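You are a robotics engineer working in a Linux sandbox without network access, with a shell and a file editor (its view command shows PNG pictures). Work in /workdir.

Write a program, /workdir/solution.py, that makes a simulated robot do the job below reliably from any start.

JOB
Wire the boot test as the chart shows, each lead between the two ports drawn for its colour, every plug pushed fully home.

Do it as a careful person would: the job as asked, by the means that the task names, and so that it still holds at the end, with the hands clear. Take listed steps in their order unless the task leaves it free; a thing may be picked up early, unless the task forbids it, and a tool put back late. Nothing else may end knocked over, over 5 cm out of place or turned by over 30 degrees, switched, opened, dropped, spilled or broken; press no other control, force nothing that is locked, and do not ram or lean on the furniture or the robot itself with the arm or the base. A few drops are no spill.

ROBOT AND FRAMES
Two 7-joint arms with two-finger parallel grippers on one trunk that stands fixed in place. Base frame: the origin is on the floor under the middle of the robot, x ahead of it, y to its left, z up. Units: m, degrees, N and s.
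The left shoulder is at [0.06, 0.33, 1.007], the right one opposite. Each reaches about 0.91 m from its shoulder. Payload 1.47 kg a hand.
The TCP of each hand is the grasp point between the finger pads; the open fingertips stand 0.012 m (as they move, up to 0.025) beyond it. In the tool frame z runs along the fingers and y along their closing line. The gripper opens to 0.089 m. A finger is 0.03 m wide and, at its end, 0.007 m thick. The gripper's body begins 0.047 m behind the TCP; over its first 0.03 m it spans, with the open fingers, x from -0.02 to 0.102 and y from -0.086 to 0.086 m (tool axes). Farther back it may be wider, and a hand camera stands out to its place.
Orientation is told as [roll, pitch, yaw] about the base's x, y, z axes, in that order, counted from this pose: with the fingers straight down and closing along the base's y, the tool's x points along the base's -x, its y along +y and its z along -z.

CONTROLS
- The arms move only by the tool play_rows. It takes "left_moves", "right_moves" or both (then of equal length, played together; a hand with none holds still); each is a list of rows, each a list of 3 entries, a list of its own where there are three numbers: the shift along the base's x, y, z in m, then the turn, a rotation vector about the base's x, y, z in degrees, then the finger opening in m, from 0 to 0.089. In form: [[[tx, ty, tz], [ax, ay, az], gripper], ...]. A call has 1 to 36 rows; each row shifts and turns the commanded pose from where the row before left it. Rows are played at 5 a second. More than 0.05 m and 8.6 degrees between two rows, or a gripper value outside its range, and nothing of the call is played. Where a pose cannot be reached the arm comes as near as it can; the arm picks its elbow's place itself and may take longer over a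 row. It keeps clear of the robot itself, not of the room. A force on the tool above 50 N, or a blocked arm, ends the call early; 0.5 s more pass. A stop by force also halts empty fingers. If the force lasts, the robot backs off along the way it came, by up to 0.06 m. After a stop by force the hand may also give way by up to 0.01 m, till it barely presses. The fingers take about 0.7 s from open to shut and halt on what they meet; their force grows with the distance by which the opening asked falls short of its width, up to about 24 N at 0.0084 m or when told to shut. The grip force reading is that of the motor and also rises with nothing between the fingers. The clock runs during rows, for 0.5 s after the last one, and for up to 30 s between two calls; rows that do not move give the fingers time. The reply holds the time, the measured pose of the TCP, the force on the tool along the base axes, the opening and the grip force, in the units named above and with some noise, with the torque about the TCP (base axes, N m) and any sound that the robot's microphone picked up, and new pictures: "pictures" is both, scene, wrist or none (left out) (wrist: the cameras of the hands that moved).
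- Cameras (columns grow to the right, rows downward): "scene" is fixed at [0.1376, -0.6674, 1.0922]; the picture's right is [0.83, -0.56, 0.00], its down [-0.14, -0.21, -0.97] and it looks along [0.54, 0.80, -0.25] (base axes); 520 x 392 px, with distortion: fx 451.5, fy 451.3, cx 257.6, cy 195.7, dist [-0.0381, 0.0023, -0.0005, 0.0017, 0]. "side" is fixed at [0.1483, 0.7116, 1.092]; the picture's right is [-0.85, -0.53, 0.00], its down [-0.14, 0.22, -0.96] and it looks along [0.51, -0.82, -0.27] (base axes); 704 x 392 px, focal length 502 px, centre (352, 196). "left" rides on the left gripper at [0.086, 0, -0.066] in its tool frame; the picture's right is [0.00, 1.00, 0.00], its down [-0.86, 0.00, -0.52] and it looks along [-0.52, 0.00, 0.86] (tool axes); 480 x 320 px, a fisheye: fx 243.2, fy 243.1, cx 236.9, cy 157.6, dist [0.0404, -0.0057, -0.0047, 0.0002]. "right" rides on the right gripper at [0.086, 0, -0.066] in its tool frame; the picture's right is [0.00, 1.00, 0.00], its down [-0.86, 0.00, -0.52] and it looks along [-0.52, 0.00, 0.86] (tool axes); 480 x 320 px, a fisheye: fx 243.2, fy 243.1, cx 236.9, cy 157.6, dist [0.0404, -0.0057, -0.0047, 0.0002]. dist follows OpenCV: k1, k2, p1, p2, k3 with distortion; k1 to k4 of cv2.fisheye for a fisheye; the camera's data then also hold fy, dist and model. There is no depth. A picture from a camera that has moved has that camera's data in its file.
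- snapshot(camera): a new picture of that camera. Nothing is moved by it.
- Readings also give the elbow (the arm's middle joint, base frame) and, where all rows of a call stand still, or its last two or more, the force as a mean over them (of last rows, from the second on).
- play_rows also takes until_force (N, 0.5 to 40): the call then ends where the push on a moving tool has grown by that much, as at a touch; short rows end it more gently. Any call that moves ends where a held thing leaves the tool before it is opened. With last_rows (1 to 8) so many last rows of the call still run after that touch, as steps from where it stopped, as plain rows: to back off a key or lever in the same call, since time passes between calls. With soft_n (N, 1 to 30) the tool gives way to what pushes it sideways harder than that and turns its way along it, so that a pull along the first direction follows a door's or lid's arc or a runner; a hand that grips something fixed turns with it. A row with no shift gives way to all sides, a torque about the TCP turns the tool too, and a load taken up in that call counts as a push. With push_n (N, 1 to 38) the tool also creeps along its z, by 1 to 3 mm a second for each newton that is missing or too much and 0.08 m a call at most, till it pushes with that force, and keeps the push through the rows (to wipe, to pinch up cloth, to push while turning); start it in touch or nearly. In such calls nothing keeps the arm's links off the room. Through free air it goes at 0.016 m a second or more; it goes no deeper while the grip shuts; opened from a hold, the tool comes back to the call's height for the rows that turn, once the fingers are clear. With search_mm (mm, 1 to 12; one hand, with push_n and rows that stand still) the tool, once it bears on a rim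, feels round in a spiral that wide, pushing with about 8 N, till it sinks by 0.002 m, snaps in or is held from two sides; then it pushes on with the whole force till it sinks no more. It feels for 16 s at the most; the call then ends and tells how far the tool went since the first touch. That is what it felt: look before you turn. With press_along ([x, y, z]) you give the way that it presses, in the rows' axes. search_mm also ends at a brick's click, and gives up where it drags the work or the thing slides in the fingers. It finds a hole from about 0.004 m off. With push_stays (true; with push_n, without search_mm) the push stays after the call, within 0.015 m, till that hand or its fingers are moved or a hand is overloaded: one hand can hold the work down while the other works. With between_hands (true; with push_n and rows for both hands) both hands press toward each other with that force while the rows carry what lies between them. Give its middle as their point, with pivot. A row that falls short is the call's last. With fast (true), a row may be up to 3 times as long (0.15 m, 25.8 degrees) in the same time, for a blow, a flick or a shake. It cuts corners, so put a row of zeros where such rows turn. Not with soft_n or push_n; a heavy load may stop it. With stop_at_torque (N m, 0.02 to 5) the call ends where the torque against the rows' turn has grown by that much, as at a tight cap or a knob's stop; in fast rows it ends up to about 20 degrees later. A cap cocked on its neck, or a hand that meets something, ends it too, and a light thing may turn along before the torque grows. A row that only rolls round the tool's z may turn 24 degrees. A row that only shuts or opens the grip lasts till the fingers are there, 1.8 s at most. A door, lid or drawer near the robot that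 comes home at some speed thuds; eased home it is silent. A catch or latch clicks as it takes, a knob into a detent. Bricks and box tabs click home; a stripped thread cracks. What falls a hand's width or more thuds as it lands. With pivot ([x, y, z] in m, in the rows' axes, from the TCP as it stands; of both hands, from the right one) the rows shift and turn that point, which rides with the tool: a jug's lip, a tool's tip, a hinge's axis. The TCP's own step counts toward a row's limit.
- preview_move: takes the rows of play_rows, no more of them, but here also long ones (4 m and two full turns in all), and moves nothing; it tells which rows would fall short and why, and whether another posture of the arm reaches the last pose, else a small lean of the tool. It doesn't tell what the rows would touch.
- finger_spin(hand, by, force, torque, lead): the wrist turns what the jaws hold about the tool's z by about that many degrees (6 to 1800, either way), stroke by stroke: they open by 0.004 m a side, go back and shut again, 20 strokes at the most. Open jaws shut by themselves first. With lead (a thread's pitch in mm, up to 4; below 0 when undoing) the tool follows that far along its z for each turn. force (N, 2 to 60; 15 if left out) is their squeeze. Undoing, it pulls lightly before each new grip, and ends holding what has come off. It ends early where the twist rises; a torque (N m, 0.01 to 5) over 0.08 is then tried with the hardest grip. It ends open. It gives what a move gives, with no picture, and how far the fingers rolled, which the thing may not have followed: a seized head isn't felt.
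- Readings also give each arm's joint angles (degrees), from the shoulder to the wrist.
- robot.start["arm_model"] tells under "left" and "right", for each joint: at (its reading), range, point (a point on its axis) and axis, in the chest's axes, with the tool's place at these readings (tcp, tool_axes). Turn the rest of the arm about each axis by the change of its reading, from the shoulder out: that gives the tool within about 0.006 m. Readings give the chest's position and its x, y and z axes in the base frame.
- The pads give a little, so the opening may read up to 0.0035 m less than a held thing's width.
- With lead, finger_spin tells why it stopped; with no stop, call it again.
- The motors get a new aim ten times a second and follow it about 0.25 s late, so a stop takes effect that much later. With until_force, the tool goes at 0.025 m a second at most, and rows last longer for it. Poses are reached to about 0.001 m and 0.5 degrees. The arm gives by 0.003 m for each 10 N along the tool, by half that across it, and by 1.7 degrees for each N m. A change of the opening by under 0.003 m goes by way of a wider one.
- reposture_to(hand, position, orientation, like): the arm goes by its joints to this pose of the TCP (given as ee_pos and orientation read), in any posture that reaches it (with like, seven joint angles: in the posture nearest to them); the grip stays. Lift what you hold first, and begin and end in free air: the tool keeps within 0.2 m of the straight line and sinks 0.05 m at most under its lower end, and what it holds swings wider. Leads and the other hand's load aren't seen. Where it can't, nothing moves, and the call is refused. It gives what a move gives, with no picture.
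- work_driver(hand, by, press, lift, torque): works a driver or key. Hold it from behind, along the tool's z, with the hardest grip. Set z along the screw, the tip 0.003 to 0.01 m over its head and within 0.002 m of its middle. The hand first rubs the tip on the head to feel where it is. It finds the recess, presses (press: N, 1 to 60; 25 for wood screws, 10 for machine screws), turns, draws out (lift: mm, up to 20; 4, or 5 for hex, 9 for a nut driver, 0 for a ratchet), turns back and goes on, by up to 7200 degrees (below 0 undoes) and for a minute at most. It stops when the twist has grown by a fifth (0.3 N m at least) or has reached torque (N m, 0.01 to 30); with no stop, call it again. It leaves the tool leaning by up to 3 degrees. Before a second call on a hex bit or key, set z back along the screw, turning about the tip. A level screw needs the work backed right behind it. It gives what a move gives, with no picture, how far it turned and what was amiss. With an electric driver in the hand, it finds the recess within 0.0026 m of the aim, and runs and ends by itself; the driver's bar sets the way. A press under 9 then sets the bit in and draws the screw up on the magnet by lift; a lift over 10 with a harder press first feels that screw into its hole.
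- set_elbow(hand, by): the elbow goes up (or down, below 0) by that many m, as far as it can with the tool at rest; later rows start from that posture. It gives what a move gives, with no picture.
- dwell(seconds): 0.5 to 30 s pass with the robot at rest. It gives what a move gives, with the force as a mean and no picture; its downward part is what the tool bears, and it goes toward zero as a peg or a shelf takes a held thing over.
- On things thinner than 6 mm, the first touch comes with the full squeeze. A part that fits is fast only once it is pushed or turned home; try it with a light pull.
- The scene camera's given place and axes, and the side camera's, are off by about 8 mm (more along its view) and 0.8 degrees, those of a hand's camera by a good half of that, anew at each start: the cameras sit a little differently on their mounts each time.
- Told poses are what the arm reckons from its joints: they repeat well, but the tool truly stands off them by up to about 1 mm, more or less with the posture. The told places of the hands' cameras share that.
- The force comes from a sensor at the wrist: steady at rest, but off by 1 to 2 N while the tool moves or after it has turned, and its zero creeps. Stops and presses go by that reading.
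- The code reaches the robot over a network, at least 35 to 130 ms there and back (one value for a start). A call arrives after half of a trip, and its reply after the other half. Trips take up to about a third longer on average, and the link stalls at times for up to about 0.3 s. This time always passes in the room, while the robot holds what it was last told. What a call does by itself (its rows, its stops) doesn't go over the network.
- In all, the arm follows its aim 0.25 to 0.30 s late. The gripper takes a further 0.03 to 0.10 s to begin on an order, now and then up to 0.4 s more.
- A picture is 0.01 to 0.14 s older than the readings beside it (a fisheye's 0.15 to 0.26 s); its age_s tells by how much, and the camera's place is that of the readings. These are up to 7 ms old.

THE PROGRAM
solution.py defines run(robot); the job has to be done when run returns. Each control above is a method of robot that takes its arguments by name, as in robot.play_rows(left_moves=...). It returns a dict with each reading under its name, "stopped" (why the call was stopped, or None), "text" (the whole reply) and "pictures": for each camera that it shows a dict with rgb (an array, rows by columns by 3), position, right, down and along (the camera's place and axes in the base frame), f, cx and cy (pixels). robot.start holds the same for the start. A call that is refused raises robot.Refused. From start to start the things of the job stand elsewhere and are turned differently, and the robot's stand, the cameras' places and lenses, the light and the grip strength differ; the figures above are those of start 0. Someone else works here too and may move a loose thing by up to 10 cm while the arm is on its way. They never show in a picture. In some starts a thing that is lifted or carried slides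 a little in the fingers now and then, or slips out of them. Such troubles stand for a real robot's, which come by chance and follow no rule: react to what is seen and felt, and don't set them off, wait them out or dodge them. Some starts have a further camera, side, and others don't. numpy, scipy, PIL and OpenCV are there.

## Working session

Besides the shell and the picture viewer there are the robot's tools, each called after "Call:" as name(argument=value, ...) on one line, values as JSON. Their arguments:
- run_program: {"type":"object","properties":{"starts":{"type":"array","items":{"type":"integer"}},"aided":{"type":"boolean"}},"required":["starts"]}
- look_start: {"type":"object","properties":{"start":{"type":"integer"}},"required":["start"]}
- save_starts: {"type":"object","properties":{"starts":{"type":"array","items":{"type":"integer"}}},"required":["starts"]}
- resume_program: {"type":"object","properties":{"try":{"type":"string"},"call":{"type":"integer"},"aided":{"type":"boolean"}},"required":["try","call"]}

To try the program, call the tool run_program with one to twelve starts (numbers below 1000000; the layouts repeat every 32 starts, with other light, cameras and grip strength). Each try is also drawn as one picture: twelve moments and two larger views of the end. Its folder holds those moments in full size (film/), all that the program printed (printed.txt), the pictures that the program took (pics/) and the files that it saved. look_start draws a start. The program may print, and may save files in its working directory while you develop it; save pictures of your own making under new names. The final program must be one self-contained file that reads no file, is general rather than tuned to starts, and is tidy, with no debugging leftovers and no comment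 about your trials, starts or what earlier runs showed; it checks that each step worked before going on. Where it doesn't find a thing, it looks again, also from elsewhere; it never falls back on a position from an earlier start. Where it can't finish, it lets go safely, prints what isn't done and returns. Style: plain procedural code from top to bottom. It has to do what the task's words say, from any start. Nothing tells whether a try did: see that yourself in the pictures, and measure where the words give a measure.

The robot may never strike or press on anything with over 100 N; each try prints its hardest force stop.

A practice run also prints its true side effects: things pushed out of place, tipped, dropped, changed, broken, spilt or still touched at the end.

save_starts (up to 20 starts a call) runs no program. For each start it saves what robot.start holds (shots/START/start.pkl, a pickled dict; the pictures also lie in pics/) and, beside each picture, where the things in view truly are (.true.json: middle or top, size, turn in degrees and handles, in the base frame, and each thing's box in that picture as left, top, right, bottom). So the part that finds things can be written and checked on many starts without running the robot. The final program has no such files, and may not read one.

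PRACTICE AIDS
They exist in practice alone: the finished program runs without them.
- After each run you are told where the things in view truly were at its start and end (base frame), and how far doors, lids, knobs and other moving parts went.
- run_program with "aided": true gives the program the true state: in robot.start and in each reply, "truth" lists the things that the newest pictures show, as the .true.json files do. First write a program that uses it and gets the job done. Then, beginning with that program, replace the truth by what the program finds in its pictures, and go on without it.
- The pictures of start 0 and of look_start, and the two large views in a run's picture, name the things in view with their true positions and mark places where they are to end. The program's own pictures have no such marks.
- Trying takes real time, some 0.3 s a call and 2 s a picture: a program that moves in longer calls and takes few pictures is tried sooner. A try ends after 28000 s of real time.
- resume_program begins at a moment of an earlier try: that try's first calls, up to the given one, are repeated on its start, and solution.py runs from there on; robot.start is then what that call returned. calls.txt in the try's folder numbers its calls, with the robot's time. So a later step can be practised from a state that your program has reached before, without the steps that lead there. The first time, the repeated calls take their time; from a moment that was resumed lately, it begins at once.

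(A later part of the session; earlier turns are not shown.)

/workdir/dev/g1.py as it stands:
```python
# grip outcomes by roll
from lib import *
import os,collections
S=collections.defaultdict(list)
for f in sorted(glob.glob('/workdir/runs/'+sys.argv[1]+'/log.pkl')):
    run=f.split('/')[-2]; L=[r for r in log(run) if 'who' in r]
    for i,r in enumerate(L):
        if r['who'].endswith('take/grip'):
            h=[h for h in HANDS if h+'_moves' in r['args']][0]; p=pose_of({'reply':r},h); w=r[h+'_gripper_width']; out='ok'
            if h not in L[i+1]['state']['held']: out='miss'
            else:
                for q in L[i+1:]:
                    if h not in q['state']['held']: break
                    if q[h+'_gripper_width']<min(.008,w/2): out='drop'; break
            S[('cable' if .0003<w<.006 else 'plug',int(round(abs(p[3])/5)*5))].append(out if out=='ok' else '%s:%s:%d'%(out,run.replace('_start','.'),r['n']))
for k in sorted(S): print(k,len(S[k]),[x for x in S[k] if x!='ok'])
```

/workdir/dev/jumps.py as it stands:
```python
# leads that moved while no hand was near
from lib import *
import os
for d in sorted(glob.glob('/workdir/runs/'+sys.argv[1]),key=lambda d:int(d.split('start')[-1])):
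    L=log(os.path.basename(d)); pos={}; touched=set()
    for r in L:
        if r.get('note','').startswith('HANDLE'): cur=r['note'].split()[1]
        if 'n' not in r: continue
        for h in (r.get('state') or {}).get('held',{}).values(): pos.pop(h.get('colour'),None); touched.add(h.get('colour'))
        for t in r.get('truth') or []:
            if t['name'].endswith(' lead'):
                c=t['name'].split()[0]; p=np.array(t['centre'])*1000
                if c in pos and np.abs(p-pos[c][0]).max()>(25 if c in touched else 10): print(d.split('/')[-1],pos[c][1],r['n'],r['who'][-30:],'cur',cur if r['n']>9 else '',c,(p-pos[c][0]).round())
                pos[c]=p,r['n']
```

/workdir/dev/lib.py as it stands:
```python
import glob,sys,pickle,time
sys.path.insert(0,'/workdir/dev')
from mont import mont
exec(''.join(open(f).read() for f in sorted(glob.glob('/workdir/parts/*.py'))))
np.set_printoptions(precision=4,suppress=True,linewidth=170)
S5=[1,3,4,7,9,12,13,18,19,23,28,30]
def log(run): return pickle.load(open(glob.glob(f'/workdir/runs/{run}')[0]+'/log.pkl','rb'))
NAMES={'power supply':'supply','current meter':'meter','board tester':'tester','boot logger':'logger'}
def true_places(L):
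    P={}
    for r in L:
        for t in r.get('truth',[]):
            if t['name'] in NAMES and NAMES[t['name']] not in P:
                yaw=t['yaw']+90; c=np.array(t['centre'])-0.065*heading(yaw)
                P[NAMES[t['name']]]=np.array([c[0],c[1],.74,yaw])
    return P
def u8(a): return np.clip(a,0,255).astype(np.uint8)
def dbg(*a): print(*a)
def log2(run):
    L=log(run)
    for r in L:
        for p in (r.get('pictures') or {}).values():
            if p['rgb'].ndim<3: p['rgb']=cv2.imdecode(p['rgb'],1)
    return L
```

Call:
run_program(starts=[65,66,67,68,69,70,71,72,73,74,75,76], aided=true)

```text
start 65: the program ran to its end; ended at 455 s after 221 calls; force stops 0; side effects: none; picture: runs/016_start65/film.png
truly, at the start (base frame, m): red lead middle [0.55, 0.002, 0.742]; red plug middle [0.567, 0.167, 0.746], turned -6.0 degrees; red plug middle [0.533, -0.163, 0.746], turned 174.0 degrees; yellow lead middle [0.463, -0.21, 0.744]; yellow plug middle [0.492, -0.047, 0.746], turned -8.0 degrees; yellow plug middle [0.443, -0.374, 0.746], turned 178.0 degrees; white lead middle [0.467, -0.183, 0.742]; white plug middle [0.431, -0.025, 0.744], turned 9.0 degrees; white plug middle [0.506, -0.34, 0.744], turned -170.0 degrees; black lead middle [0.414, -0.084, 0.742]; black plug middle [0.447, 0.16, 0.746], turned -8.0 degrees; black plug middle [0.38, -0.328, 0.746], turned 172.0 degrees; power supply middle [0.665, 0.145, 0.795], turned -90.0 degrees; current meter middle [0.665, 0.012, 0.788], turned -90.0 degrees; board tester middle [0.665, -0.141, 0.782], turned -90.0 degrees; boot logger middle [0.665, -0.281, 0.788], turned -90.0 degrees
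truly, at the end (base frame, m): red lead middle [0.499, 0.082, 0.77]; red plug middle [0.593, 0.117, 0.782], turned -90.0 degrees; red plug middle [0.593, 0.04, 0.782], turned -90.0 degrees; yellow lead middle [0.499, -0.057, 0.77]; yellow plug middle [0.592, -0.016, 0.782], turned -90.0 degrees; yellow plug middle [0.593, -0.087, 0.782], turned -90.0 degrees; white lead middle [0.499, -0.236, 0.771]; white plug middle [0.589, -0.195, 0.782], turned -91.0 degrees; white plug middle [0.588, -0.281, 0.782], turned -90.0 degrees; black lead middle [0.489, 0.012, 0.759]; black plug middle [0.593, 0.173, 0.782], turned -90.0 degrees; black plug middle [0.593, -0.141, 0.782], turned -90.0 degrees; address label middle [0.63, -0.435, 0.815], turned -90.0 degrees; power supply middle [0.665, 0.145, 0.795], turned -90.0 degrees; boot logger middle [0.665, -0.281, 0.788], turned -90.0 degrees; current meter middle [0.665, 0.012, 0.788], turned -90.0 degrees
truly, parts that move: brown mailer left inner wall turns from 90 (shut) to 0 (open) degrees: -0 at the start, -0 to -0 on the way, -0 at the end; brown mailer left wall top turns from 90 (shut) to 0 (open) degrees: -0 at the start, -0 to -0 on the way, -0 at the end; brown mailer left front ear turns from 90 (shut) to 0 (open) degrees: -0 at the start, -0 to -0 on the way, -0 at the end
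All eight plugs are home.

start 66: the program ran to its end; ended at 450 s after 220 calls; force stops 0; side effects: none; picture: runs/016_start66/film.png
truly, at the start (base frame, m): red lead middle [0.643, 0.094, 0.742]; red plug middle [0.611, 0.257, 0.746], turned 11.0 degrees; red plug middle [0.674, -0.069, 0.746], turned -169.0 degrees; yellow lead middle [0.619, -0.017, 0.742]; yellow plug middle [0.611, 0.148, 0.746], turned 3.0 degrees; yellow plug middle [0.627, -0.183, 0.746], turned -177.0 degrees; white lead middle [0.544, -0.089, 0.742]; white plug middle [0.549, 0.073, 0.744], turned -2.0 degrees; white plug middle [0.539, -0.252, 0.744], turned 178.0 degrees; black lead middle [0.542, -0.052, 0.743]; black plug middle [0.542, 0.193, 0.746], turned 4.0 degrees; black plug middle [0.576, -0.297, 0.746], turned -176.0 degrees; power supply middle [0.75, 0.255, 0.795], turned -86.0 degrees; current meter middle [0.765, 0.112, 0.788], turned -90.0 degrees; address label middle [0.73, -0.335, 0.815], turned -90.0 degrees; boot logger middle [0.765, -0.181, 0.788], turned -90.0 degrees
truly, at the end (base frame, m): red lead middle [0.592, 0.177, 0.77]; red plug middle [0.68, 0.221, 0.782], turned -85.0 degrees; red plug middle [0.693, 0.14, 0.782], turned -90.0 degrees; yellow lead middle [0.599, 0.043, 0.77]; yellow plug middle [0.693, 0.084, 0.782], turned -90.0 degrees; yellow plug middle [0.693, 0.013, 0.782], turned -90.0 degrees; white lead middle [0.598, -0.136, 0.772]; white plug middle [0.688, -0.095, 0.782], turned -91.0 degrees; white plug middle [0.689, -0.181, 0.782], turned -90.0 degrees; black lead middle [0.579, 0.113, 0.759]; black plug middle [0.676, 0.277, 0.782], turned -85.0 degrees; black plug middle [0.693, -0.041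, 0.782], turned -90.0 degrees; power supply middle [0.75, 0.255, 0.795], turned -86.0 degrees; address label middle [0.73, -0.335, 0.815], turned -90.0 degrees; boot logger middle [0.765, -0.181, 0.788], turned -90.0 degrees; current meter middle [0.765, 0.112, 0.788], turned -90.0 degrees
truly, parts that move: brown mailer left inner wall turns from 90 (shut) to 0 (open) degrees: -0 at the start, -0 to -0 on the way, -0 at the end; brown mailer left wall top turns from 90 (shut) to 0 (open) degrees: -0 at the start, -0 to -0 on the way, -0 at the end; brown mailer left front ear turns from 90 (shut) to 0 (open) degrees: -0 at the start, -0 to -0 on the way, -0 at the end
All eight plugs are home.

start 67: the program ran to its end; ended at 435 s after 212 calls; force stops 0; side effects: none; picture: runs/016_start67/film.png
truly, at the start (base frame, m): red lead middle [0.599, 0.077, 0.742]; red plug middle [0.656, 0.232, 0.746], turned -15.0 degrees; red plug middle [0.534, -0.075, 0.746], turned 159.0 degrees; yellow lead middle [0.617, 0.107, 0.744]; yellow plug middle [0.618, 0.272, 0.746], turned -2.0 degrees; yellow plug middle [0.613, -0.059, 0.746], turned 177.0 degrees; white lead middle [0.565, 0.025, 0.744]; white plug middle [0.578, 0.187, 0.744], turned -5.0 degrees; white plug middle [0.55, -0.137, 0.744], turned 174.0 degrees; black lead middle [0.517, -0.001, 0.742]; black plug middle [0.493, 0.243, 0.746], turned 8.0 degrees; black plug middle [0.561, -0.244, 0.746], turned -172.0 degrees; boot logger middle [0.727, -0.145, 0.788], turned -100.0 degrees; address label middle [0.73, -0.285, 0.815], turned -90.0 degrees; brown mailer left inner wall middle [0.597, -0.377, 0.741], turned to -0.0 degrees (shut 90.0, open 0.0); brown mailer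 left wall top middle [0.597, -0.409, 0.741], turned to -0.0 degrees (shut 90.0, open 0.0)
truly, at the end (base frame, m): red lead middle [0.601, 0.237, 0.764]; red plug middle [0.692, 0.267, 0.782], turned -90.0 degrees; red plug middle [0.693, 0.19, 0.782], turned -90.0 degrees; yellow lead middle [0.599, 0.094, 0.77]; yellow plug middle [0.693, 0.134, 0.782], turned -90.0 degrees; yellow plug middle [0.693, 0.063, 0.782], turned -90.0 degrees; white lead middle [0.583, -0.073, 0.771]; white plug middle [0.689, -0.045, 0.782], turned -91.0 degrees; white plug middle [0.654, -0.131, 0.782], turned -100.0 degrees; black lead middle [0.588, 0.162, 0.759]; black plug middle [0.693, 0.323, 0.782], turned -90.0 degrees; black plug middle [0.693, 0.009, 0.782], turned -91.0 degrees; boot logger middle [0.729, -0.145, 0.788], turned -101.0 degrees; address label middle [0.73, -0.285, 0.815], turned -90.0 degrees; power supply middle [0.765, 0.295, 0.795], turned -90.0 degrees; current meter middle [0.765, 0.162, 0.788], turned -90.0 degrees
truly, parts that move: brown mailer left inner wall turns from 90 (shut) to 0 (open) degrees: -0 at the start, -0 to -0 on the way, -0 at the end; brown mailer left wall top turns from 90 (shut) to 0 (open) degrees: -0 at the start, -0 to -0 on the way, -0 at the end; brown mailer left front ear turns from 90 (shut) to 0 (open) degrees: -0 at the start, -0 to -0 on the way, -0 at the end
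All eight plugs are home.

start 68: the program ran to its end; ended at 439 s after 212 calls; force stops 0; side effects: none; picture: runs/016_start68/film.png
truly, at the start (base frame, m): red lead middle [0.571, -0.065, 0.742]; red plug middle [0.522, 0.093, 0.746], turned 17.0 degrees; red plug middle [0.621, -0.223, 0.746], turned -163.0 degrees; yellow lead middle [0.583, -0.168, 0.744]; yellow plug middle [0.573, -0.003, 0.746], turned 4.0 degrees; yellow plug middle [0.596, -0.334, 0.746], turned -175.0 degrees; white lead middle [0.489, -0.204, 0.742]; white plug middle [0.49, -0.042, 0.744], turned 0.0 degrees; white plug middle [0.487, -0.367, 0.744], turned 180.0 degrees; black lead middle [0.444, -0.22, 0.742]; black plug middle [0.425, 0.025, 0.746], turned 4.0 degrees; black plug middle [0.463, -0.465, 0.746], turned -176.0 degrees; power supply middle [0.697, 0.1, 0.795], turned -87.0 degrees
truly, at the end (base frame, m): red lead middle [0.54, 0.025, 0.77]; red plug middle [0.627, 0.068, 0.782], turned -87.0 degrees; red plug middle [0.643, -0.01, 0.782], turned -90.0 degrees; yellow lead middle [0.549, -0.107, 0.77]; yellow plug middle [0.643, -0.066, 0.782], turned -90.0 degrees; yellow plug middle [0.643, -0.137, 0.782], turned -90.0 degrees; white lead middle [0.55, -0.294, 0.766]; white plug middle [0.639, -0.245, 0.782], turned -90.0 degrees; white plug middle [0.639, -0.331, 0.782], turned -90.0 degrees; black lead middle [0.528, -0.042, 0.759]; black plug middle [0.623, 0.123, 0.782], turned -86.0 degrees; black plug middle [0.643, -0.191, 0.782], turned -90.0 degrees; power supply middle [0.697, 0.1, 0.795], turned -87.0 degrees; address label middle [0.68, -0.485, 0.815], turned -90.0 degrees; boot logger middle [0.715, -0.331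, 0.788], turned -90.0 degrees; current meter middle [0.715, -0.038, 0.788], turned -90.0 degrees
truly, parts that move: brown mailer left inner wall turns from 90 (shut) to 0 (open) degrees: -0 at the start, -0 to -0 on the way, -0 at the end; brown mailer left wall top turns from 90 (shut) to 0 (open) degrees: -0 at the start, -0 to -0 on the way, -0 at the end; brown mailer left outer wall turns from 90 (shut) to 0 (open) degrees: -0 at the start, -0 to -0 on the way, -0 at the end; brown mailer left front ear turns from 90 (shut) to 0 (open) degrees: -0 at the start, -0 to -0 on the way, -0 at the end
All eight plugs are home.

start 69: the program ran to its end; ended at 465 s after 227 calls; force stops 0; side effects: none; picture: runs/016_start69/film.png
truly, at the start (base frame, m): red lead middle [0.61, -0.02, 0.742]; red plug middle [0.626, 0.145, 0.746], turned -6.0 degrees; red plug middle [0.593, -0.185, 0.746], turned 174.0 degrees; yellow lead middle [0.573, -0.063, 0.743]; yellow plug middle [0.577, 0.102, 0.746], turned -3.0 degrees; yellow plug middle [0.537, -0.222, 0.746], turned 156.0 degrees; white lead middle [0.575, -0.231, 0.742]; white plug middle [0.523, -0.077, 0.744], turned 18.0 degrees; white plug middle [0.627, -0.385, 0.744], turned -161.0 degrees; black lead middle [0.451, -0.157, 0.742]; black plug middle [0.427, 0.087, 0.746], turned 6.0 degrees; black plug middle [0.475, -0.403, 0.746], turned -174.0 degrees; power supply middle [0.715, 0.145, 0.795], turned -90.0 degrees; current meter middle [0.715, 0.012, 0.788], turned -90.0 degrees; address label middle [0.68, -0.435, 0.815], turned -90.0 degrees
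truly, at the end (base frame, m): red lead middle [0.549, 0.081, 0.769]; red plug middle [0.643, 0.117, 0.782], turned -90.0 degrees; red plug middle [0.642, 0.04, 0.782], turned -90.0 degrees; yellow lead middle [0.549, -0.057, 0.769]; yellow plug middle [0.643, -0.016, 0.782], turned -90.0 degrees; yellow plug middle [0.643, -0.087, 0.782], turned -90.0 degrees; white lead middle [0.55, -0.24, 0.767]; white plug middle [0.639, -0.195, 0.782], turned -90.0 degrees; white plug middle [0.639, -0.282, 0.782], turned -89.0 degrees; black lead middle [0.538, 0.012, 0.759]; black plug middle [0.642, 0.173, 0.782], turned -90.0 degrees; black plug middle [0.643, -0.141, 0.782], turned -90.0 degrees; address label middle [0.68, -0.435, 0.815], turned -90.0 degrees; power supply middle [0.715, 0.145, 0.795], turned -90.0 degrees; boot logger middle [0.715, -0.281, 0.788], turned -90.0 degrees; current meter middle [0.715, 0.012, 0.788], turned -90.0 degrees
truly, parts that move: brown mailer left inner wall turns from 90 (shut) to 0 (open) degrees: -0 at the start, -0 to -0 on the way, -0 at the end; brown mailer left wall top turns from 90 (shut) to 0 (open) degrees: -0 at the start, -0 to -0 on the way, -0 at the end; brown mailer left outer wall turns from 90 (shut) to 0 (open) degrees: -0 at the start, -0 to -0 on the way, -0 at the end; brown mailer left front ear turns from 90 (shut) to 0 (open) degrees: -0 at the start, -0 to -0 on the way, -0 at the end
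All eight plugs are home.

start 70: the program ran to its end; ended at 389 s after 193 calls; force stops 0; side effects: none; picture: runs/016_start70/film.png
truly, at the start (base frame, m): red lead middle [0.513, 0.018, 0.742]; red plug middle [0.534, 0.182, 0.746], turned -7.0 degrees; red plug middle [0.493, -0.147, 0.746], turned 173.0 degrees; yellow lead middle [0.565, -0.085, 0.742]; yellow plug middle [0.549, 0.08, 0.746], turned 7.0 degrees; yellow plug middle [0.588, -0.249, 0.746], turned -165.0 degrees; white lead middle [0.582, -0.012, 0.742]; white plug middle [0.572, 0.15, 0.744], turned 3.0 degrees; white plug middle [0.6, -0.173, 0.744], turned -170.0 degrees; black lead middle [0.432, -0.071, 0.742]; black plug middle [0.433, 0.174, 0.746], turned 0.0 degrees; black plug middle [0.431, -0.318, 0.746], turned 180.0 degrees; current meter middle [0.715, 0.062, 0.788], turned -90.0 degrees; boot logger middle [0.708, -0.239, 0.788], turned -89.0 degrees; power supply middle [0.715, 0.195, 0.795], turned -90.0 degrees; address label middle [0.68, -0.385, 0.815], turned -90.0 degrees
truly, at the end (base frame, m): red lead middle [0.549, 0.131, 0.77]; red plug middle [0.643, 0.167, 0.782], turned -90.0 degrees; red plug middle [0.643, 0.09, 0.782], turned -90.0 degrees; yellow lead middle [0.549, -0.007, 0.77]; yellow plug middle [0.642, 0.034, 0.782], turned -90.0 degrees; yellow plug middle [0.643, -0.037, 0.782], turned -90.0 degrees; white lead middle [0.546, -0.19, 0.77]; white plug middle [0.638, -0.145, 0.782], turned -91.0 degrees; white plug middle [0.632, -0.24, 0.782], turned -89.0 degrees; black lead middle [0.538, 0.063, 0.759]; black plug middle [0.643, 0.223, 0.782], turned -90.0 degrees; black plug middle [0.643, -0.091, 0.782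], turned -91.0 degrees; boot logger middle [0.708, -0.239, 0.788], turned -89.0 degrees; address label middle [0.68, -0.385, 0.815], turned -90.0 degrees; power supply middle [0.715, 0.195, 0.795], turned -90.0 degrees; current meter middle [0.715, 0.062, 0.788], turned -90.0 degrees
truly, parts that move: brown mailer left inner wall turns from 90 (shut) to 0 (open) degrees: -0 at the start, -0 to -0 on the way, -0 at the end; brown mailer left wall top turns from 90 (shut) to 0 (open) degrees: -0 at the start, -0 to -0 on the way, -0 at the end; brown mailer left front ear turns from 90 (shut) to 0 (open) degrees: -0 at the start, -0 to -0 on the way, -0 at the end
All eight plugs are home.

start 71: the program ran to its end; ended at 1403 s after 622 calls; force stops 1, the hardest at 50 N; side effects: none; picture: runs/016_start71/film.png
truly, at the start (base frame, m): red lead middle [0.626, -0.048, 0.742]; red plug middle [0.592, 0.114, 0.746], turned 12.0 degrees; red plug middle [0.661, -0.21, 0.746], turned -168.0 degrees; yellow lead middle [0.575, -0.273, 0.742]; yellow plug middle [0.536, -0.112, 0.746], turned 13.0 degrees; yellow plug middle [0.614, -0.435, 0.746], turned -166.0 degrees; white lead middle [0.561, -0.195, 0.744]; white plug middle [0.565, -0.034, 0.744], turned 4.0 degrees; white plug middle [0.531, -0.354, 0.744], turned 165.0 degrees; black lead middle [0.546, -0.114, 0.744]; black plug middle [0.631, 0.117, 0.746], turned -14.0 degrees; black plug middle [0.51, -0.36, 0.746], turned 166.0 degrees
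truly, at the end (base frame, m): red lead middle [0.599, 0.03, 0.769]; red plug middle [0.693, 0.067, 0.782], turned -90.0 degrees; red plug middle [0.694, -0.009, 0.782], turned -90.0 degrees; yellow lead middle [0.601, -0.106, 0.765]; yellow plug middle [0.693, -0.065, 0.782], turned -91.0 degrees; yellow plug middle [0.694, -0.137, 0.782], turned -90.0 degrees; white lead middle [0.443, -0.37, 0.687]; white plug middle [0.42, -0.356, 0.55], turned 90.0 degrees; white plug middle [0.556, -0.375, 0.748], turned -94.0 degrees; black lead middle [0.585, -0.026, 0.763]; black plug middle [0.693, 0.123, 0.782], turned -90.0 degrees; black plug middle [0.694, -0.191, 0.782], turned -91.0 degrees; address label middle [0.73, -0.485, 0.815], turned -90.0 degrees; boot logger middle [0.764, -0.328, 0.788], turned -93.0 degrees; power supply middle [0.765, 0.095, 0.795], turned -90.0 degrees; current meter middle [0.766, -0.038, 0.788], turned -90.0 degrees
truly, parts that move: brown mailer left inner wall turns from 90 (shut) to 0 (open) degrees: -0 at the start, -0 to -0 on the way, -0 at the end; brown mailer left wall top turns from 90 (shut) to 0 (open) degrees: -0 at the start, -0 to -0 on the way, -0 at the end; brown mailer left outer wall turns from 90 (shut) to 0 (open) degrees: -0 at the start, -0 to -0 on the way, -0 at the end
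Not done: no plug is home in tester DATA, logger DATA.

start 72: the program ran to its end; ended at 456 s after 231 calls; force stops 0; side effects: none; picture: runs/016_start72/film.png
truly, at the start (base frame, m): red lead middle [0.606, -0.04, 0.742]; red plug middle [0.601, 0.126, 0.746], turned 2.0 degrees; red plug middle [0.611, -0.206, 0.746], turned -178.0 degrees; yellow lead middle [0.558, -0.062, 0.742]; yellow plug middle [0.549, 0.103, 0.746], turned 3.0 degrees; yellow plug middle [0.567, -0.228, 0.746], turned -177.0 degrees; white lead middle [0.567, -0.249, 0.742]; white plug middle [0.511, -0.097, 0.744], turned 20.0 degrees; white plug middle [0.624, -0.402, 0.744], turned -160.0 degrees; black lead middle [0.434, -0.182, 0.742]; black plug middle [0.423, 0.064, 0.746], turned 3.0 degrees; black plug middle [0.446, -0.428, 0.746], turned -177.0 degrees; power supply middle [0.715, 0.145, 0.795], turned -90.0 degrees; current meter middle [0.715, 0.012, 0.788], turned -90.0 degrees; back rest middle [0.675, 0.375, 0.79], turned -90.0 degrees; back rest middle [0.723, 0.375, 0.79], turned -90.0 degrees
truly, at the end (base frame, m): red lead middle [0.549, 0.081, 0.77]; red plug middle [0.642, 0.117, 0.782], turned -90.0 degrees; red plug middle [0.643, 0.04, 0.782], turned -90.0 degrees; yellow lead middle [0.549, -0.057, 0.769]; yellow plug middle [0.642, -0.016, 0.782], turned -90.0 degrees; yellow plug middle [0.643, -0.087, 0.782], turned -90.0 degrees; white lead middle [0.547, -0.233, 0.769]; white plug middle [0.639, -0.195, 0.782], turned -91.0 degrees; white plug middle [0.635, -0.281, 0.782], turned -95.0 degrees; black lead middle [0.538, 0.012, 0.759]; black plug middle [0.643, 0.173, 0.782], turned -90.0 degrees; black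 plug middle [0.643, -0.141, 0.782], turned -90.0 degrees; address label middle [0.68, -0.435, 0.815], turned -90.0 degrees; boot logger middle [0.71, -0.289, 0.788], turned -96.0 degrees; power supply middle [0.715, 0.145, 0.795], turned -90.0 degrees; current meter middle [0.715, 0.012, 0.788], turned -90.0 degrees
truly, parts that move: brown mailer left inner wall turns from 90 (shut) to 0 (open) degrees: -0 at the start, -0 to -0 on the way, -0 at the end; brown mailer left wall top turns from 90 (shut) to 0 (open) degrees: -0 at the start, -0 to -0 on the way, -0 at the end; brown mailer left outer wall turns from 90 (shut) to 0 (open) degrees: -0 at the start, -0 to -0 on the way, -0 at the end; brown mailer left front ear turns from 90 (shut) to 0 (open) degrees: -0 at the start, -0 to -0 on the way, -0 at the end
All eight plugs are home.

start 73: the program ran to its end; ended at 484 s after 238 calls; force stops 0; side effects: none; picture: runs/016_start73/film.png
truly, at the start (base frame, m): red lead middle [0.564, -0.057, 0.745]; red plug middle [0.535, 0.106, 0.746], turned 6.0 degrees; red plug middle [0.622, -0.213, 0.746], turned -156.0 degrees; yellow lead middle [0.582, -0.188, 0.743]; yellow plug middle [0.563, -0.024, 0.746], turned 2.0 degrees; yellow plug middle [0.611, -0.352, 0.746], turned -170.0 degrees; white lead middle [0.517, -0.248, 0.742]; white plug middle [0.483, -0.089, 0.744], turned 12.0 degrees; white plug middle [0.552, -0.407, 0.744], turned -168.0 degrees; black lead middle [0.55, -0.201, 0.742]; black plug middle [0.517, 0.042, 0.746], turned 10.0 degrees; black plug middle [0.604, -0.442, 0.746], turned -170.0 degrees; address label middle [0.68, -0.485, 0.815], turned -90.0 degrees; boot logger middle [0.707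, -0.339, 0.788], turned -91.0 degrees; brown mailer left inner wall middle [0.547, -0.577, 0.741], turned to -0.0 degrees (shut 90.0, open 0.0); board tester middle [0.715, -0.191, 0.782], turned -90.0 degrees
truly, at the end (base frame, m): red lead middle [0.548, 0.032, 0.77]; red plug middle [0.643, 0.067, 0.782], turned -90.0 degrees; red plug middle [0.642, -0.01, 0.782], turned -90.0 degrees; yellow lead middle [0.549, -0.106, 0.77]; yellow plug middle [0.642, -0.066, 0.782], turned -90.0 degrees; yellow plug middle [0.643, -0.137, 0.782], turned -90.0 degrees; white lead middle [0.545, -0.291, 0.768]; white plug middle [0.639, -0.244, 0.783], turned -91.0 degrees; white plug middle [0.631, -0.337, 0.782], turned -91.0 degrees; black lead middle [0.538, -0.038, 0.759]; black plug middle [0.642, 0.123, 0.782], turned -90.0 degrees; black plug middle [0.643, -0.191, 0.782], turned -90.0 degrees; boot logger middle [0.707, -0.339, 0.788], turned -91.0 degrees; address label middle [0.68, -0.485, 0.815], turned -90.0 degrees; power supply middle [0.715, 0.095, 0.795], turned -90.0 degrees; current meter middle [0.715, -0.038, 0.788], turned -90.0 degrees
truly, parts that move: brown mailer left inner wall turns from 90 (shut) to 0 (open) degrees: -0 at the start, -0 to -0 on the way, -0 at the end; brown mailer left wall top turns from 90 (shut) to 0 (open) degrees: -0 at the start, -0 to -0 on the way, -0 at the end; brown mailer left outer wall turns from 90 (shut) to 0 (open) degrees: -0 at the start, -0 to -0 on the way, -0 at the end; brown mailer left front ear turns from 90 (shut) to 0 (open) degrees: -0 at the start, -0 to -0 on the way, -0 at the end
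All eight plugs are home.

start 74: the program ran to its end; ended at 443 s after 220 calls; force stops 0; side effects: none; picture: runs/016_start74/film.png
truly, at the start (base frame, m): red lead middle [0.591, 0.017, 0.742]; red plug middle [0.596, 0.183, 0.746], turned -2.0 degrees; red plug middle [0.586, -0.149, 0.746], turned 178.0 degrees; yellow lead middle [0.563, -0.151, 0.742]; yellow plug middle [0.557, 0.014, 0.746], turned 2.0 degrees; yellow plug middle [0.569, -0.317, 0.746], turned -178.0 degrees; white lead middle [0.496, 0.008, 0.742]; white plug middle [0.498, 0.171, 0.744], turned -1.0 degrees; white plug middle [0.494, -0.154, 0.744], turned 179.0 degrees; black lead middle [0.492, -0.076, 0.743]; black plug middle [0.539, 0.165, 0.746], turned -8.0 degrees; black plug middle [0.474, -0.322, 0.746], turned 172.0 degrees; power supply middle [0.715, 0.195, 0.795], turned -90.0 degrees; current meter middle [0.715, 0.062, 0.788], turned -90.0 degrees; back rest middle [0.675, 0.425, 0.79], turned -90.0 degrees
truly, at the end (base frame, m): red lead middle [0.549, 0.132, 0.77]; red plug middle [0.643, 0.167, 0.782], turned -90.0 degrees; red plug middle [0.643, 0.09, 0.782], turned -90.0 degrees; yellow lead middle [0.549, -0.007, 0.769]; yellow plug middle [0.643, 0.034, 0.782], turned -90.0 degrees; yellow plug middle [0.643, -0.037, 0.782], turned -90.0 degrees; white lead middle [0.539, -0.185, 0.772]; white plug middle [0.64, -0.145, 0.782], turned -90.0 degrees; white plug middle [0.617, -0.237, 0.782], turned -89.0 degrees; black lead middle [0.537, 0.062, 0.759]; black plug middle [0.643, 0.223, 0.782], turned -90.0 degrees; black plug middle [0.643, -0.091, 0.782], turned -91.0 degrees; boot logger middle [0.693, -0.235, 0.788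], turned -89.0 degrees; address label middle [0.68, -0.385, 0.815], turned -90.0 degrees; power supply middle [0.715, 0.195, 0.795], turned -90.0 degrees; current meter middle [0.715, 0.062, 0.788], turned -90.0 degrees
truly, parts that move: brown mailer left inner wall turns from 90 (shut) to 0 (open) degrees: -0 at the start, -0 to -0 on the way, -0 at the end; brown mailer left wall top turns from 90 (shut) to 0 (open) degrees: -0 at the start, -0 to -0 on the way, -0 at the end; brown mailer left front ear turns from 90 (shut) to 0 (open) degrees: -0 at the start, -0 to -0 on the way, -0 at the end
All eight plugs are home.

start 75: the program ran to its end; ended at 341 s after 170 calls; force stops 0; side effects: none; picture: runs/016_start75/film.png
truly, at the start (base frame, m): red lead middle [0.598, 0.075, 0.742]; red plug middle [0.573, 0.239, 0.746], turned 8.0 degrees; red plug middle [0.622, -0.089, 0.746], turned -172.0 degrees; yellow lead middle [0.587, -0.149, 0.742]; yellow plug middle [0.575, 0.016, 0.746], turned 4.0 degrees; yellow plug middle [0.599, -0.315, 0.746], turned -176.0 degrees; white lead middle [0.508, -0.088, 0.742]; white plug middle [0.526, 0.074, 0.744], turned -6.0 degrees; white plug middle [0.49, -0.249, 0.744], turned 174.0 degrees; black lead middle [0.453, -0.116, 0.742]; black plug middle [0.45, 0.129, 0.746], turned 1.0 degrees; black plug middle [0.457, -0.363, 0.746], turned -179.0 degrees; power supply middle [0.715, 0.195, 0.795], turned -90.0 degrees; current meter middle [0.715, 0.062, 0.788], turned -90.0 degrees; back rest middle [0.675, 0.425, 0.79], turned -90.0 degrees; back rest middle [0.723, 0.425, 0.79], turned -90.0 degrees
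truly, at the end (base frame, m): red lead middle [0.549, 0.13, 0.769]; red plug middle [0.643, 0.167, 0.782], turned -90.0 degrees; red plug middle [0.643, 0.09, 0.782], turned -90.0 degrees; yellow lead middle [0.549, -0.009, 0.77]; yellow plug middle [0.642, 0.034, 0.782], turned -90.0 degrees; yellow plug middle [0.643, -0.037, 0.782], turned -90.0 degrees; white lead middle [0.548, -0.185, 0.768]; white plug middle [0.638, -0.145, 0.782], turned -91.0 degrees; white plug middle [0.637, -0.233, 0.781], turned -93.0 degrees; black lead middle [0.538, 0.062, 0.759]; black plug middle [0.643, 0.223, 0.782], turned -90.0 degrees; black plug middle [0.643, -0.091, 0.782], turned -90.0 degrees; address label middle [0.68, -0.385, 0.815], turned -90.0 degrees; boot logger middle [0.713, -0.237, 0.788], turned -93.0 degrees; power supply middle [0.715, 0.195, 0.795], turned -90.0 degrees; current meter middle [0.715, 0.062, 0.788], turned -90.0 degrees
truly, parts that move: brown mailer left inner wall turns from 90 (shut) to 0 (open) degrees: -0 at the start, -0 to -0 on the way, -0 at the end; brown mailer left wall top turns from 90 (shut) to 0 (open) degrees: -0 at the start, -0 to -0 on the way, -0 at the end; brown mailer left front ear turns from 90 (shut) to 0 (open) degrees: -0 at the start, -0 to -0 on the way, -0 at the end; brown mailer left outer wall turns from 90 (shut) to 0 (open) degrees: -0 at the start, -0 to -0 on the way, -0 at the end
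All eight plugs are home.

start 76: the program ran to its end; ended at 633 s after 303 calls; force stops 0; side effects: none; picture: runs/016_start76/film.png
truly, at the start (base frame, m): red lead middle [0.644, 0.052, 0.743]; red plug middle [0.633, 0.217, 0.746], turned 1.0 degrees; red plug middle [0.673, -0.111, 0.75], turned -165.0 degrees; yellow lead middle [0.672, -0.102, 0.742]; yellow plug middle [0.675, 0.064, 0.746], turned -1.0 degrees; yellow plug middle [0.668, -0.268, 0.746], turned 179.0 degrees; white lead middle [0.626, -0.04, 0.742]; white plug middle [0.607, 0.122, 0.744], turned 8.0 degrees; white plug middle [0.649, -0.2, 0.744], turned -169.0 degrees; black lead middle [0.574, -0.056, 0.742]; black plug middle [0.584, 0.189, 0.746], turned -2.0 degrees; black plug middle [0.564, -0.302, 0.746], turned 178.0 degrees; current meter middle [0.765, 0.062, 0.788], turned -90.0 degrees; power supply middle [0.765, 0.195, 0.795], turned -90.0 degrees; board tester middle [0.765, -0.091, 0.782], turned -90.0 degrees; address label middle [0.73, -0.385, 0.815], turned -90.0 degrees
truly, at the end (base frame, m): red lead middle [0.599, 0.131, 0.77]; red plug middle [0.693, 0.167, 0.782], turned -90.0 degrees; red plug middle [0.693, 0.09, 0.782], turned -90.0 degrees; yellow lead middle [0.599, -0.006, 0.77]; yellow plug middle [0.693, 0.034, 0.782], turned -90.0 degrees; yellow plug middle [0.693, -0.037, 0.782], turned -90.0 degrees; white lead middle [0.602, -0.194, 0.764]; white plug middle [0.69, -0.145, 0.782], turned -90.0 degrees; white plug middle [0.69, -0.231, 0.782], turned -90.0 degrees; black lead middle [0.589, 0.063, 0.758]; black plug middle [0.693, 0.223, 0.782], turned -90.0 degrees; black plug middle [0.693, -0.091,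 0.782], turned -90.0 degrees; address label middle [0.73, -0.385, 0.815], turned -90.0 degrees; power supply middle [0.765, 0.195, 0.795], turned -90.0 degrees; boot logger middle [0.765, -0.231, 0.788], turned -90.0 degrees; current meter middle [0.765, 0.062, 0.788], turned -90.0 degrees
truly, parts that move: brown mailer left inner wall turns from 90 (shut) to 0 (open) degrees: -0 at the start, -0 to -0 on the way, -0 at the end; brown mailer left wall top turns from 90 (shut) to 0 (open) degrees: -0 at the start, -0 to -0 on the way, -0 at the end; brown mailer left outer wall turns from 90 (shut) to 0 (open) degrees: -0 at the start, -0 to -0 on the way, -0 at the end; brown mailer left front ear turns from 90 (shut) to 0 (open) degrees: -0 at the start, -0 to -0 on the way, -0 at the end
All eight plugs are home.
```

```bash
cd /workdir; ls; ls runs 2>/dev/null | tail -30; wc -l parts/*
```

```text
dev
parts
pics
runs
shots
solution.py
start0
view
013_start18
013_start19
013_start20
013_start21
014_start22
014_start23
014_start24
014_start25
014_start26
014_start27
014_start28
014_start29
014_start30
014_start31
015_start12
015_start23
015_start27
015_start28
016_start65
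016_start66
016_start67
016_start68
016_start69
016_start70
016_start71
016_start72
016_start73
016_start74
016_start75
016_start76
  114 parts/a_head.py
  106 parts/b_geometry.py
  104 parts/c_panels.py
  172 parts/d_leads.py
  112 parts/e_motion.py
   77 parts/f_calibrate.py
  181 parts/g_grasps.py
  150 parts/h_order.py
  209 parts/i_handling.py
   58 parts/j_check.py
   50 parts/k_main.py
 1333 total
```

```bash
cd /workdir; python dev/sum.py '016*'; python dev/jumps.py '016*'; cd dev; python g1.py '016*' | tail -30
```

```text
016_start65 12:b>ryw 38:r 77:y> 103:w 143:y 182:b
016_start66 11:y>rw 37:b>rwy 63:r 103:w 142:y 181:b
016_start67 11:y 51:w>r 77:r 113:r(l) 133:w 173:b
016_start68 12:y>rw 38:r 77:w 113:w(r) 134:y 173:b
016_start69 11:y>rw 37:r 76:w>yb(rc) 92:w 129:w(r) 149:y 188:b
016_start70 11:y 50:w>r 76:r 115:w 154:b
016_start71 15:b>rwy 41:r [70 inhand [-0.1, -0.5, -1.3] -90.0 90 0.0123] 84:w 120:w(r) [128 MISS right] 132:w(r) [140 MISS right] 144:w(r) [152 MISS right] 156:y>w 182:w(l) [188 grip stop stopped in row 1 (left hand): the force on the too] [190 MISS left] 194:w(r) [203 MISS right] 207:w(r) [216 MISS right] 220:w(r) [229 MISS right] 233:y>w [246-257 logger moved [-1, 3, -3]] [259 look heard thud] 259:w(r) [267 MISS right] [270 UNSEEN] [272 UNSEEN] 272:y [302 inhand [0.2, -0.1, -1.3] -89.0 90 0.0137] [315 UNSEEN] [317 UNSEEN] 317:b [333 raise_hands heard pop] [346 inhand [1.3, 0.1, -1.2] -90.0 83 0.0137] [351 advance F25] [352 advance F26] [353 advance F27] [355 NOSNAP 1.9001] [362 advance F25] [363 advance F28] [365 NOSNAP 2.5002] [379 MOVED logger []] [384 UNSEEN] [386 UNSEEN] 386:b(r) [409 UNSEEN] [411 UNSEEN] 411:w(r) [430 UNSEEN] [432 UNSEEN] 432:w(r) [440 MISS right] [447 UNSEEN] [449 UNSEEN] 449:w(r) [457 MISS right] [464 UNSEEN] [466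 UNSEEN] 466:w(r) [474 MISS right] [481 UNSEEN] [483 UNSEEN] [489 UNSEEN] [491 UNSEEN] 491:w(r) [499 MISS right] [506 UNSEEN] [508 UNSEEN] 508:w(r) [516 MISS right] [523 UNSEEN] [525 UNSEEN] 525:w(r) [533 MISS right] [540 UNSEEN] [542 UNSEEN] [548 UNSEEN] [550 UNSEEN] 550:w(r) [558 MISS right] [565 UNSEEN] [567 UNSEEN] 567:w(r) [575 MISS right] [582 UNSEEN] [584 UNSEEN] 584:w(r) [592 MISS right] [599 UNSEEN] [601 UNSEEN] [607 UNSEEN] [609 UNSEEN] 609:w(r) [617 MISS right]
016_start72 11:y>rw 37:r [66 inhand [-1.6, 0.5, -1.2] -90.0 90 0.0128] 76:w(rc) 92:w 129:w(r) 150:y 189:b
016_start73 11:y>rw 38:b>rwy 64:r 103:w 139:w(r) [149 inhand [-0.5, 0.6, 1.8] -90.0 83 0.0168] 160:b 198:y
016_start74 11:y 50:b>rw 76:w>r 102:r 141:w [171 inhand [2.0, 0.6, 1.4] -89.0 90 0.0172] 181:b
016_start75 11:w [40 inhand [-2.0, -1.4, -2.1] -93.0 92 0.0172] 50:r [79 inhand [0.2, -1.1, -1.4] -90.0 90 0.012] 92:y [121 inhand [-0.0, -1.3, -0.2] -90.0 90 0.0128] 131:b [159 inhand [0.3, -1.7, -0.8] -90.0 90 0.0136]
016_start76 11:r>ywb 37:y 77:w [85 MISS right] 91:w [99 MISS right] 105:w [113 MISS right] 119:w(l) 135:w 172:w(lc) [181 MISS left] 185:w(lc) 203:w(r) 224:b [242 inhand [0.1, 0.1, 2.4] -90.0 91 0.0131] 262:r [291 inhand [-0.4, 0.4, 3.3] -90.0 90 0.012]
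016_start71 170 171 le/lift_clear/raise_hands/move cur yellow white [16.  1. 33.]
016_start71 171 172 handle/lay_aside/set_down/move cur yellow white [41. 68. 13.]
016_start71 172 173 handle/lay_aside/set_down/move cur yellow white [ -5.  -2. -46.]
016_start71 246 247 wire_up/handle/lift_clear/move cur yellow white [-30.  -8.   0.]
016_start71 247 248 le/lift_clear/raise_hands/move cur yellow white [ 3. -2. 50.]
016_start71 249 250 handle/lay_aside/set_down/move cur yellow white [  0.  11. -32.]
016_start71 254 255 ay_aside/set_down/release/move cur yellow white [ 8. 10. 26.]
016_start71 256 257 wire_up/rest/move cur yellow white [  33. -124.   35.]
016_start71 257 258 wire_up/survey/look/move cur yellow white [-14.  73. -43.]
016_start71 258 259 wire_up/survey/look/move cur yellow white [-54. -71. -73.]
016_start71 332 333 le/lift_clear/raise_hands/move cur black white [-39. -24.  24.]
016_start71 333 334 up/handle/plug_in/line_up/move cur black white [ -64.    4. -132.]
('cable', 0) 4 ['miss:016.71:188']
('plug', 0) 123 ['miss:016.71:126', 'miss:016.71:138', 'miss:016.71:150', 'miss:016.71:227', 'miss:016.71:438', 'miss:016.71:455', 'miss:016.71:472', 'miss:016.71:497', 'miss:016.71:514', 'miss:016.71:531', 'miss:016.71:556', 'miss:016.71:573', 'miss:016.71:590', 'miss:016.71:615']
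('plug', 5) 5 ['miss:016.71:201', 'miss:016.71:214']
('plug', 10) 13 []
('plug', 15) 7 []
('plug', 20) 1 []
('plug', 25) 6 []
('plug', 30) 3 []
```

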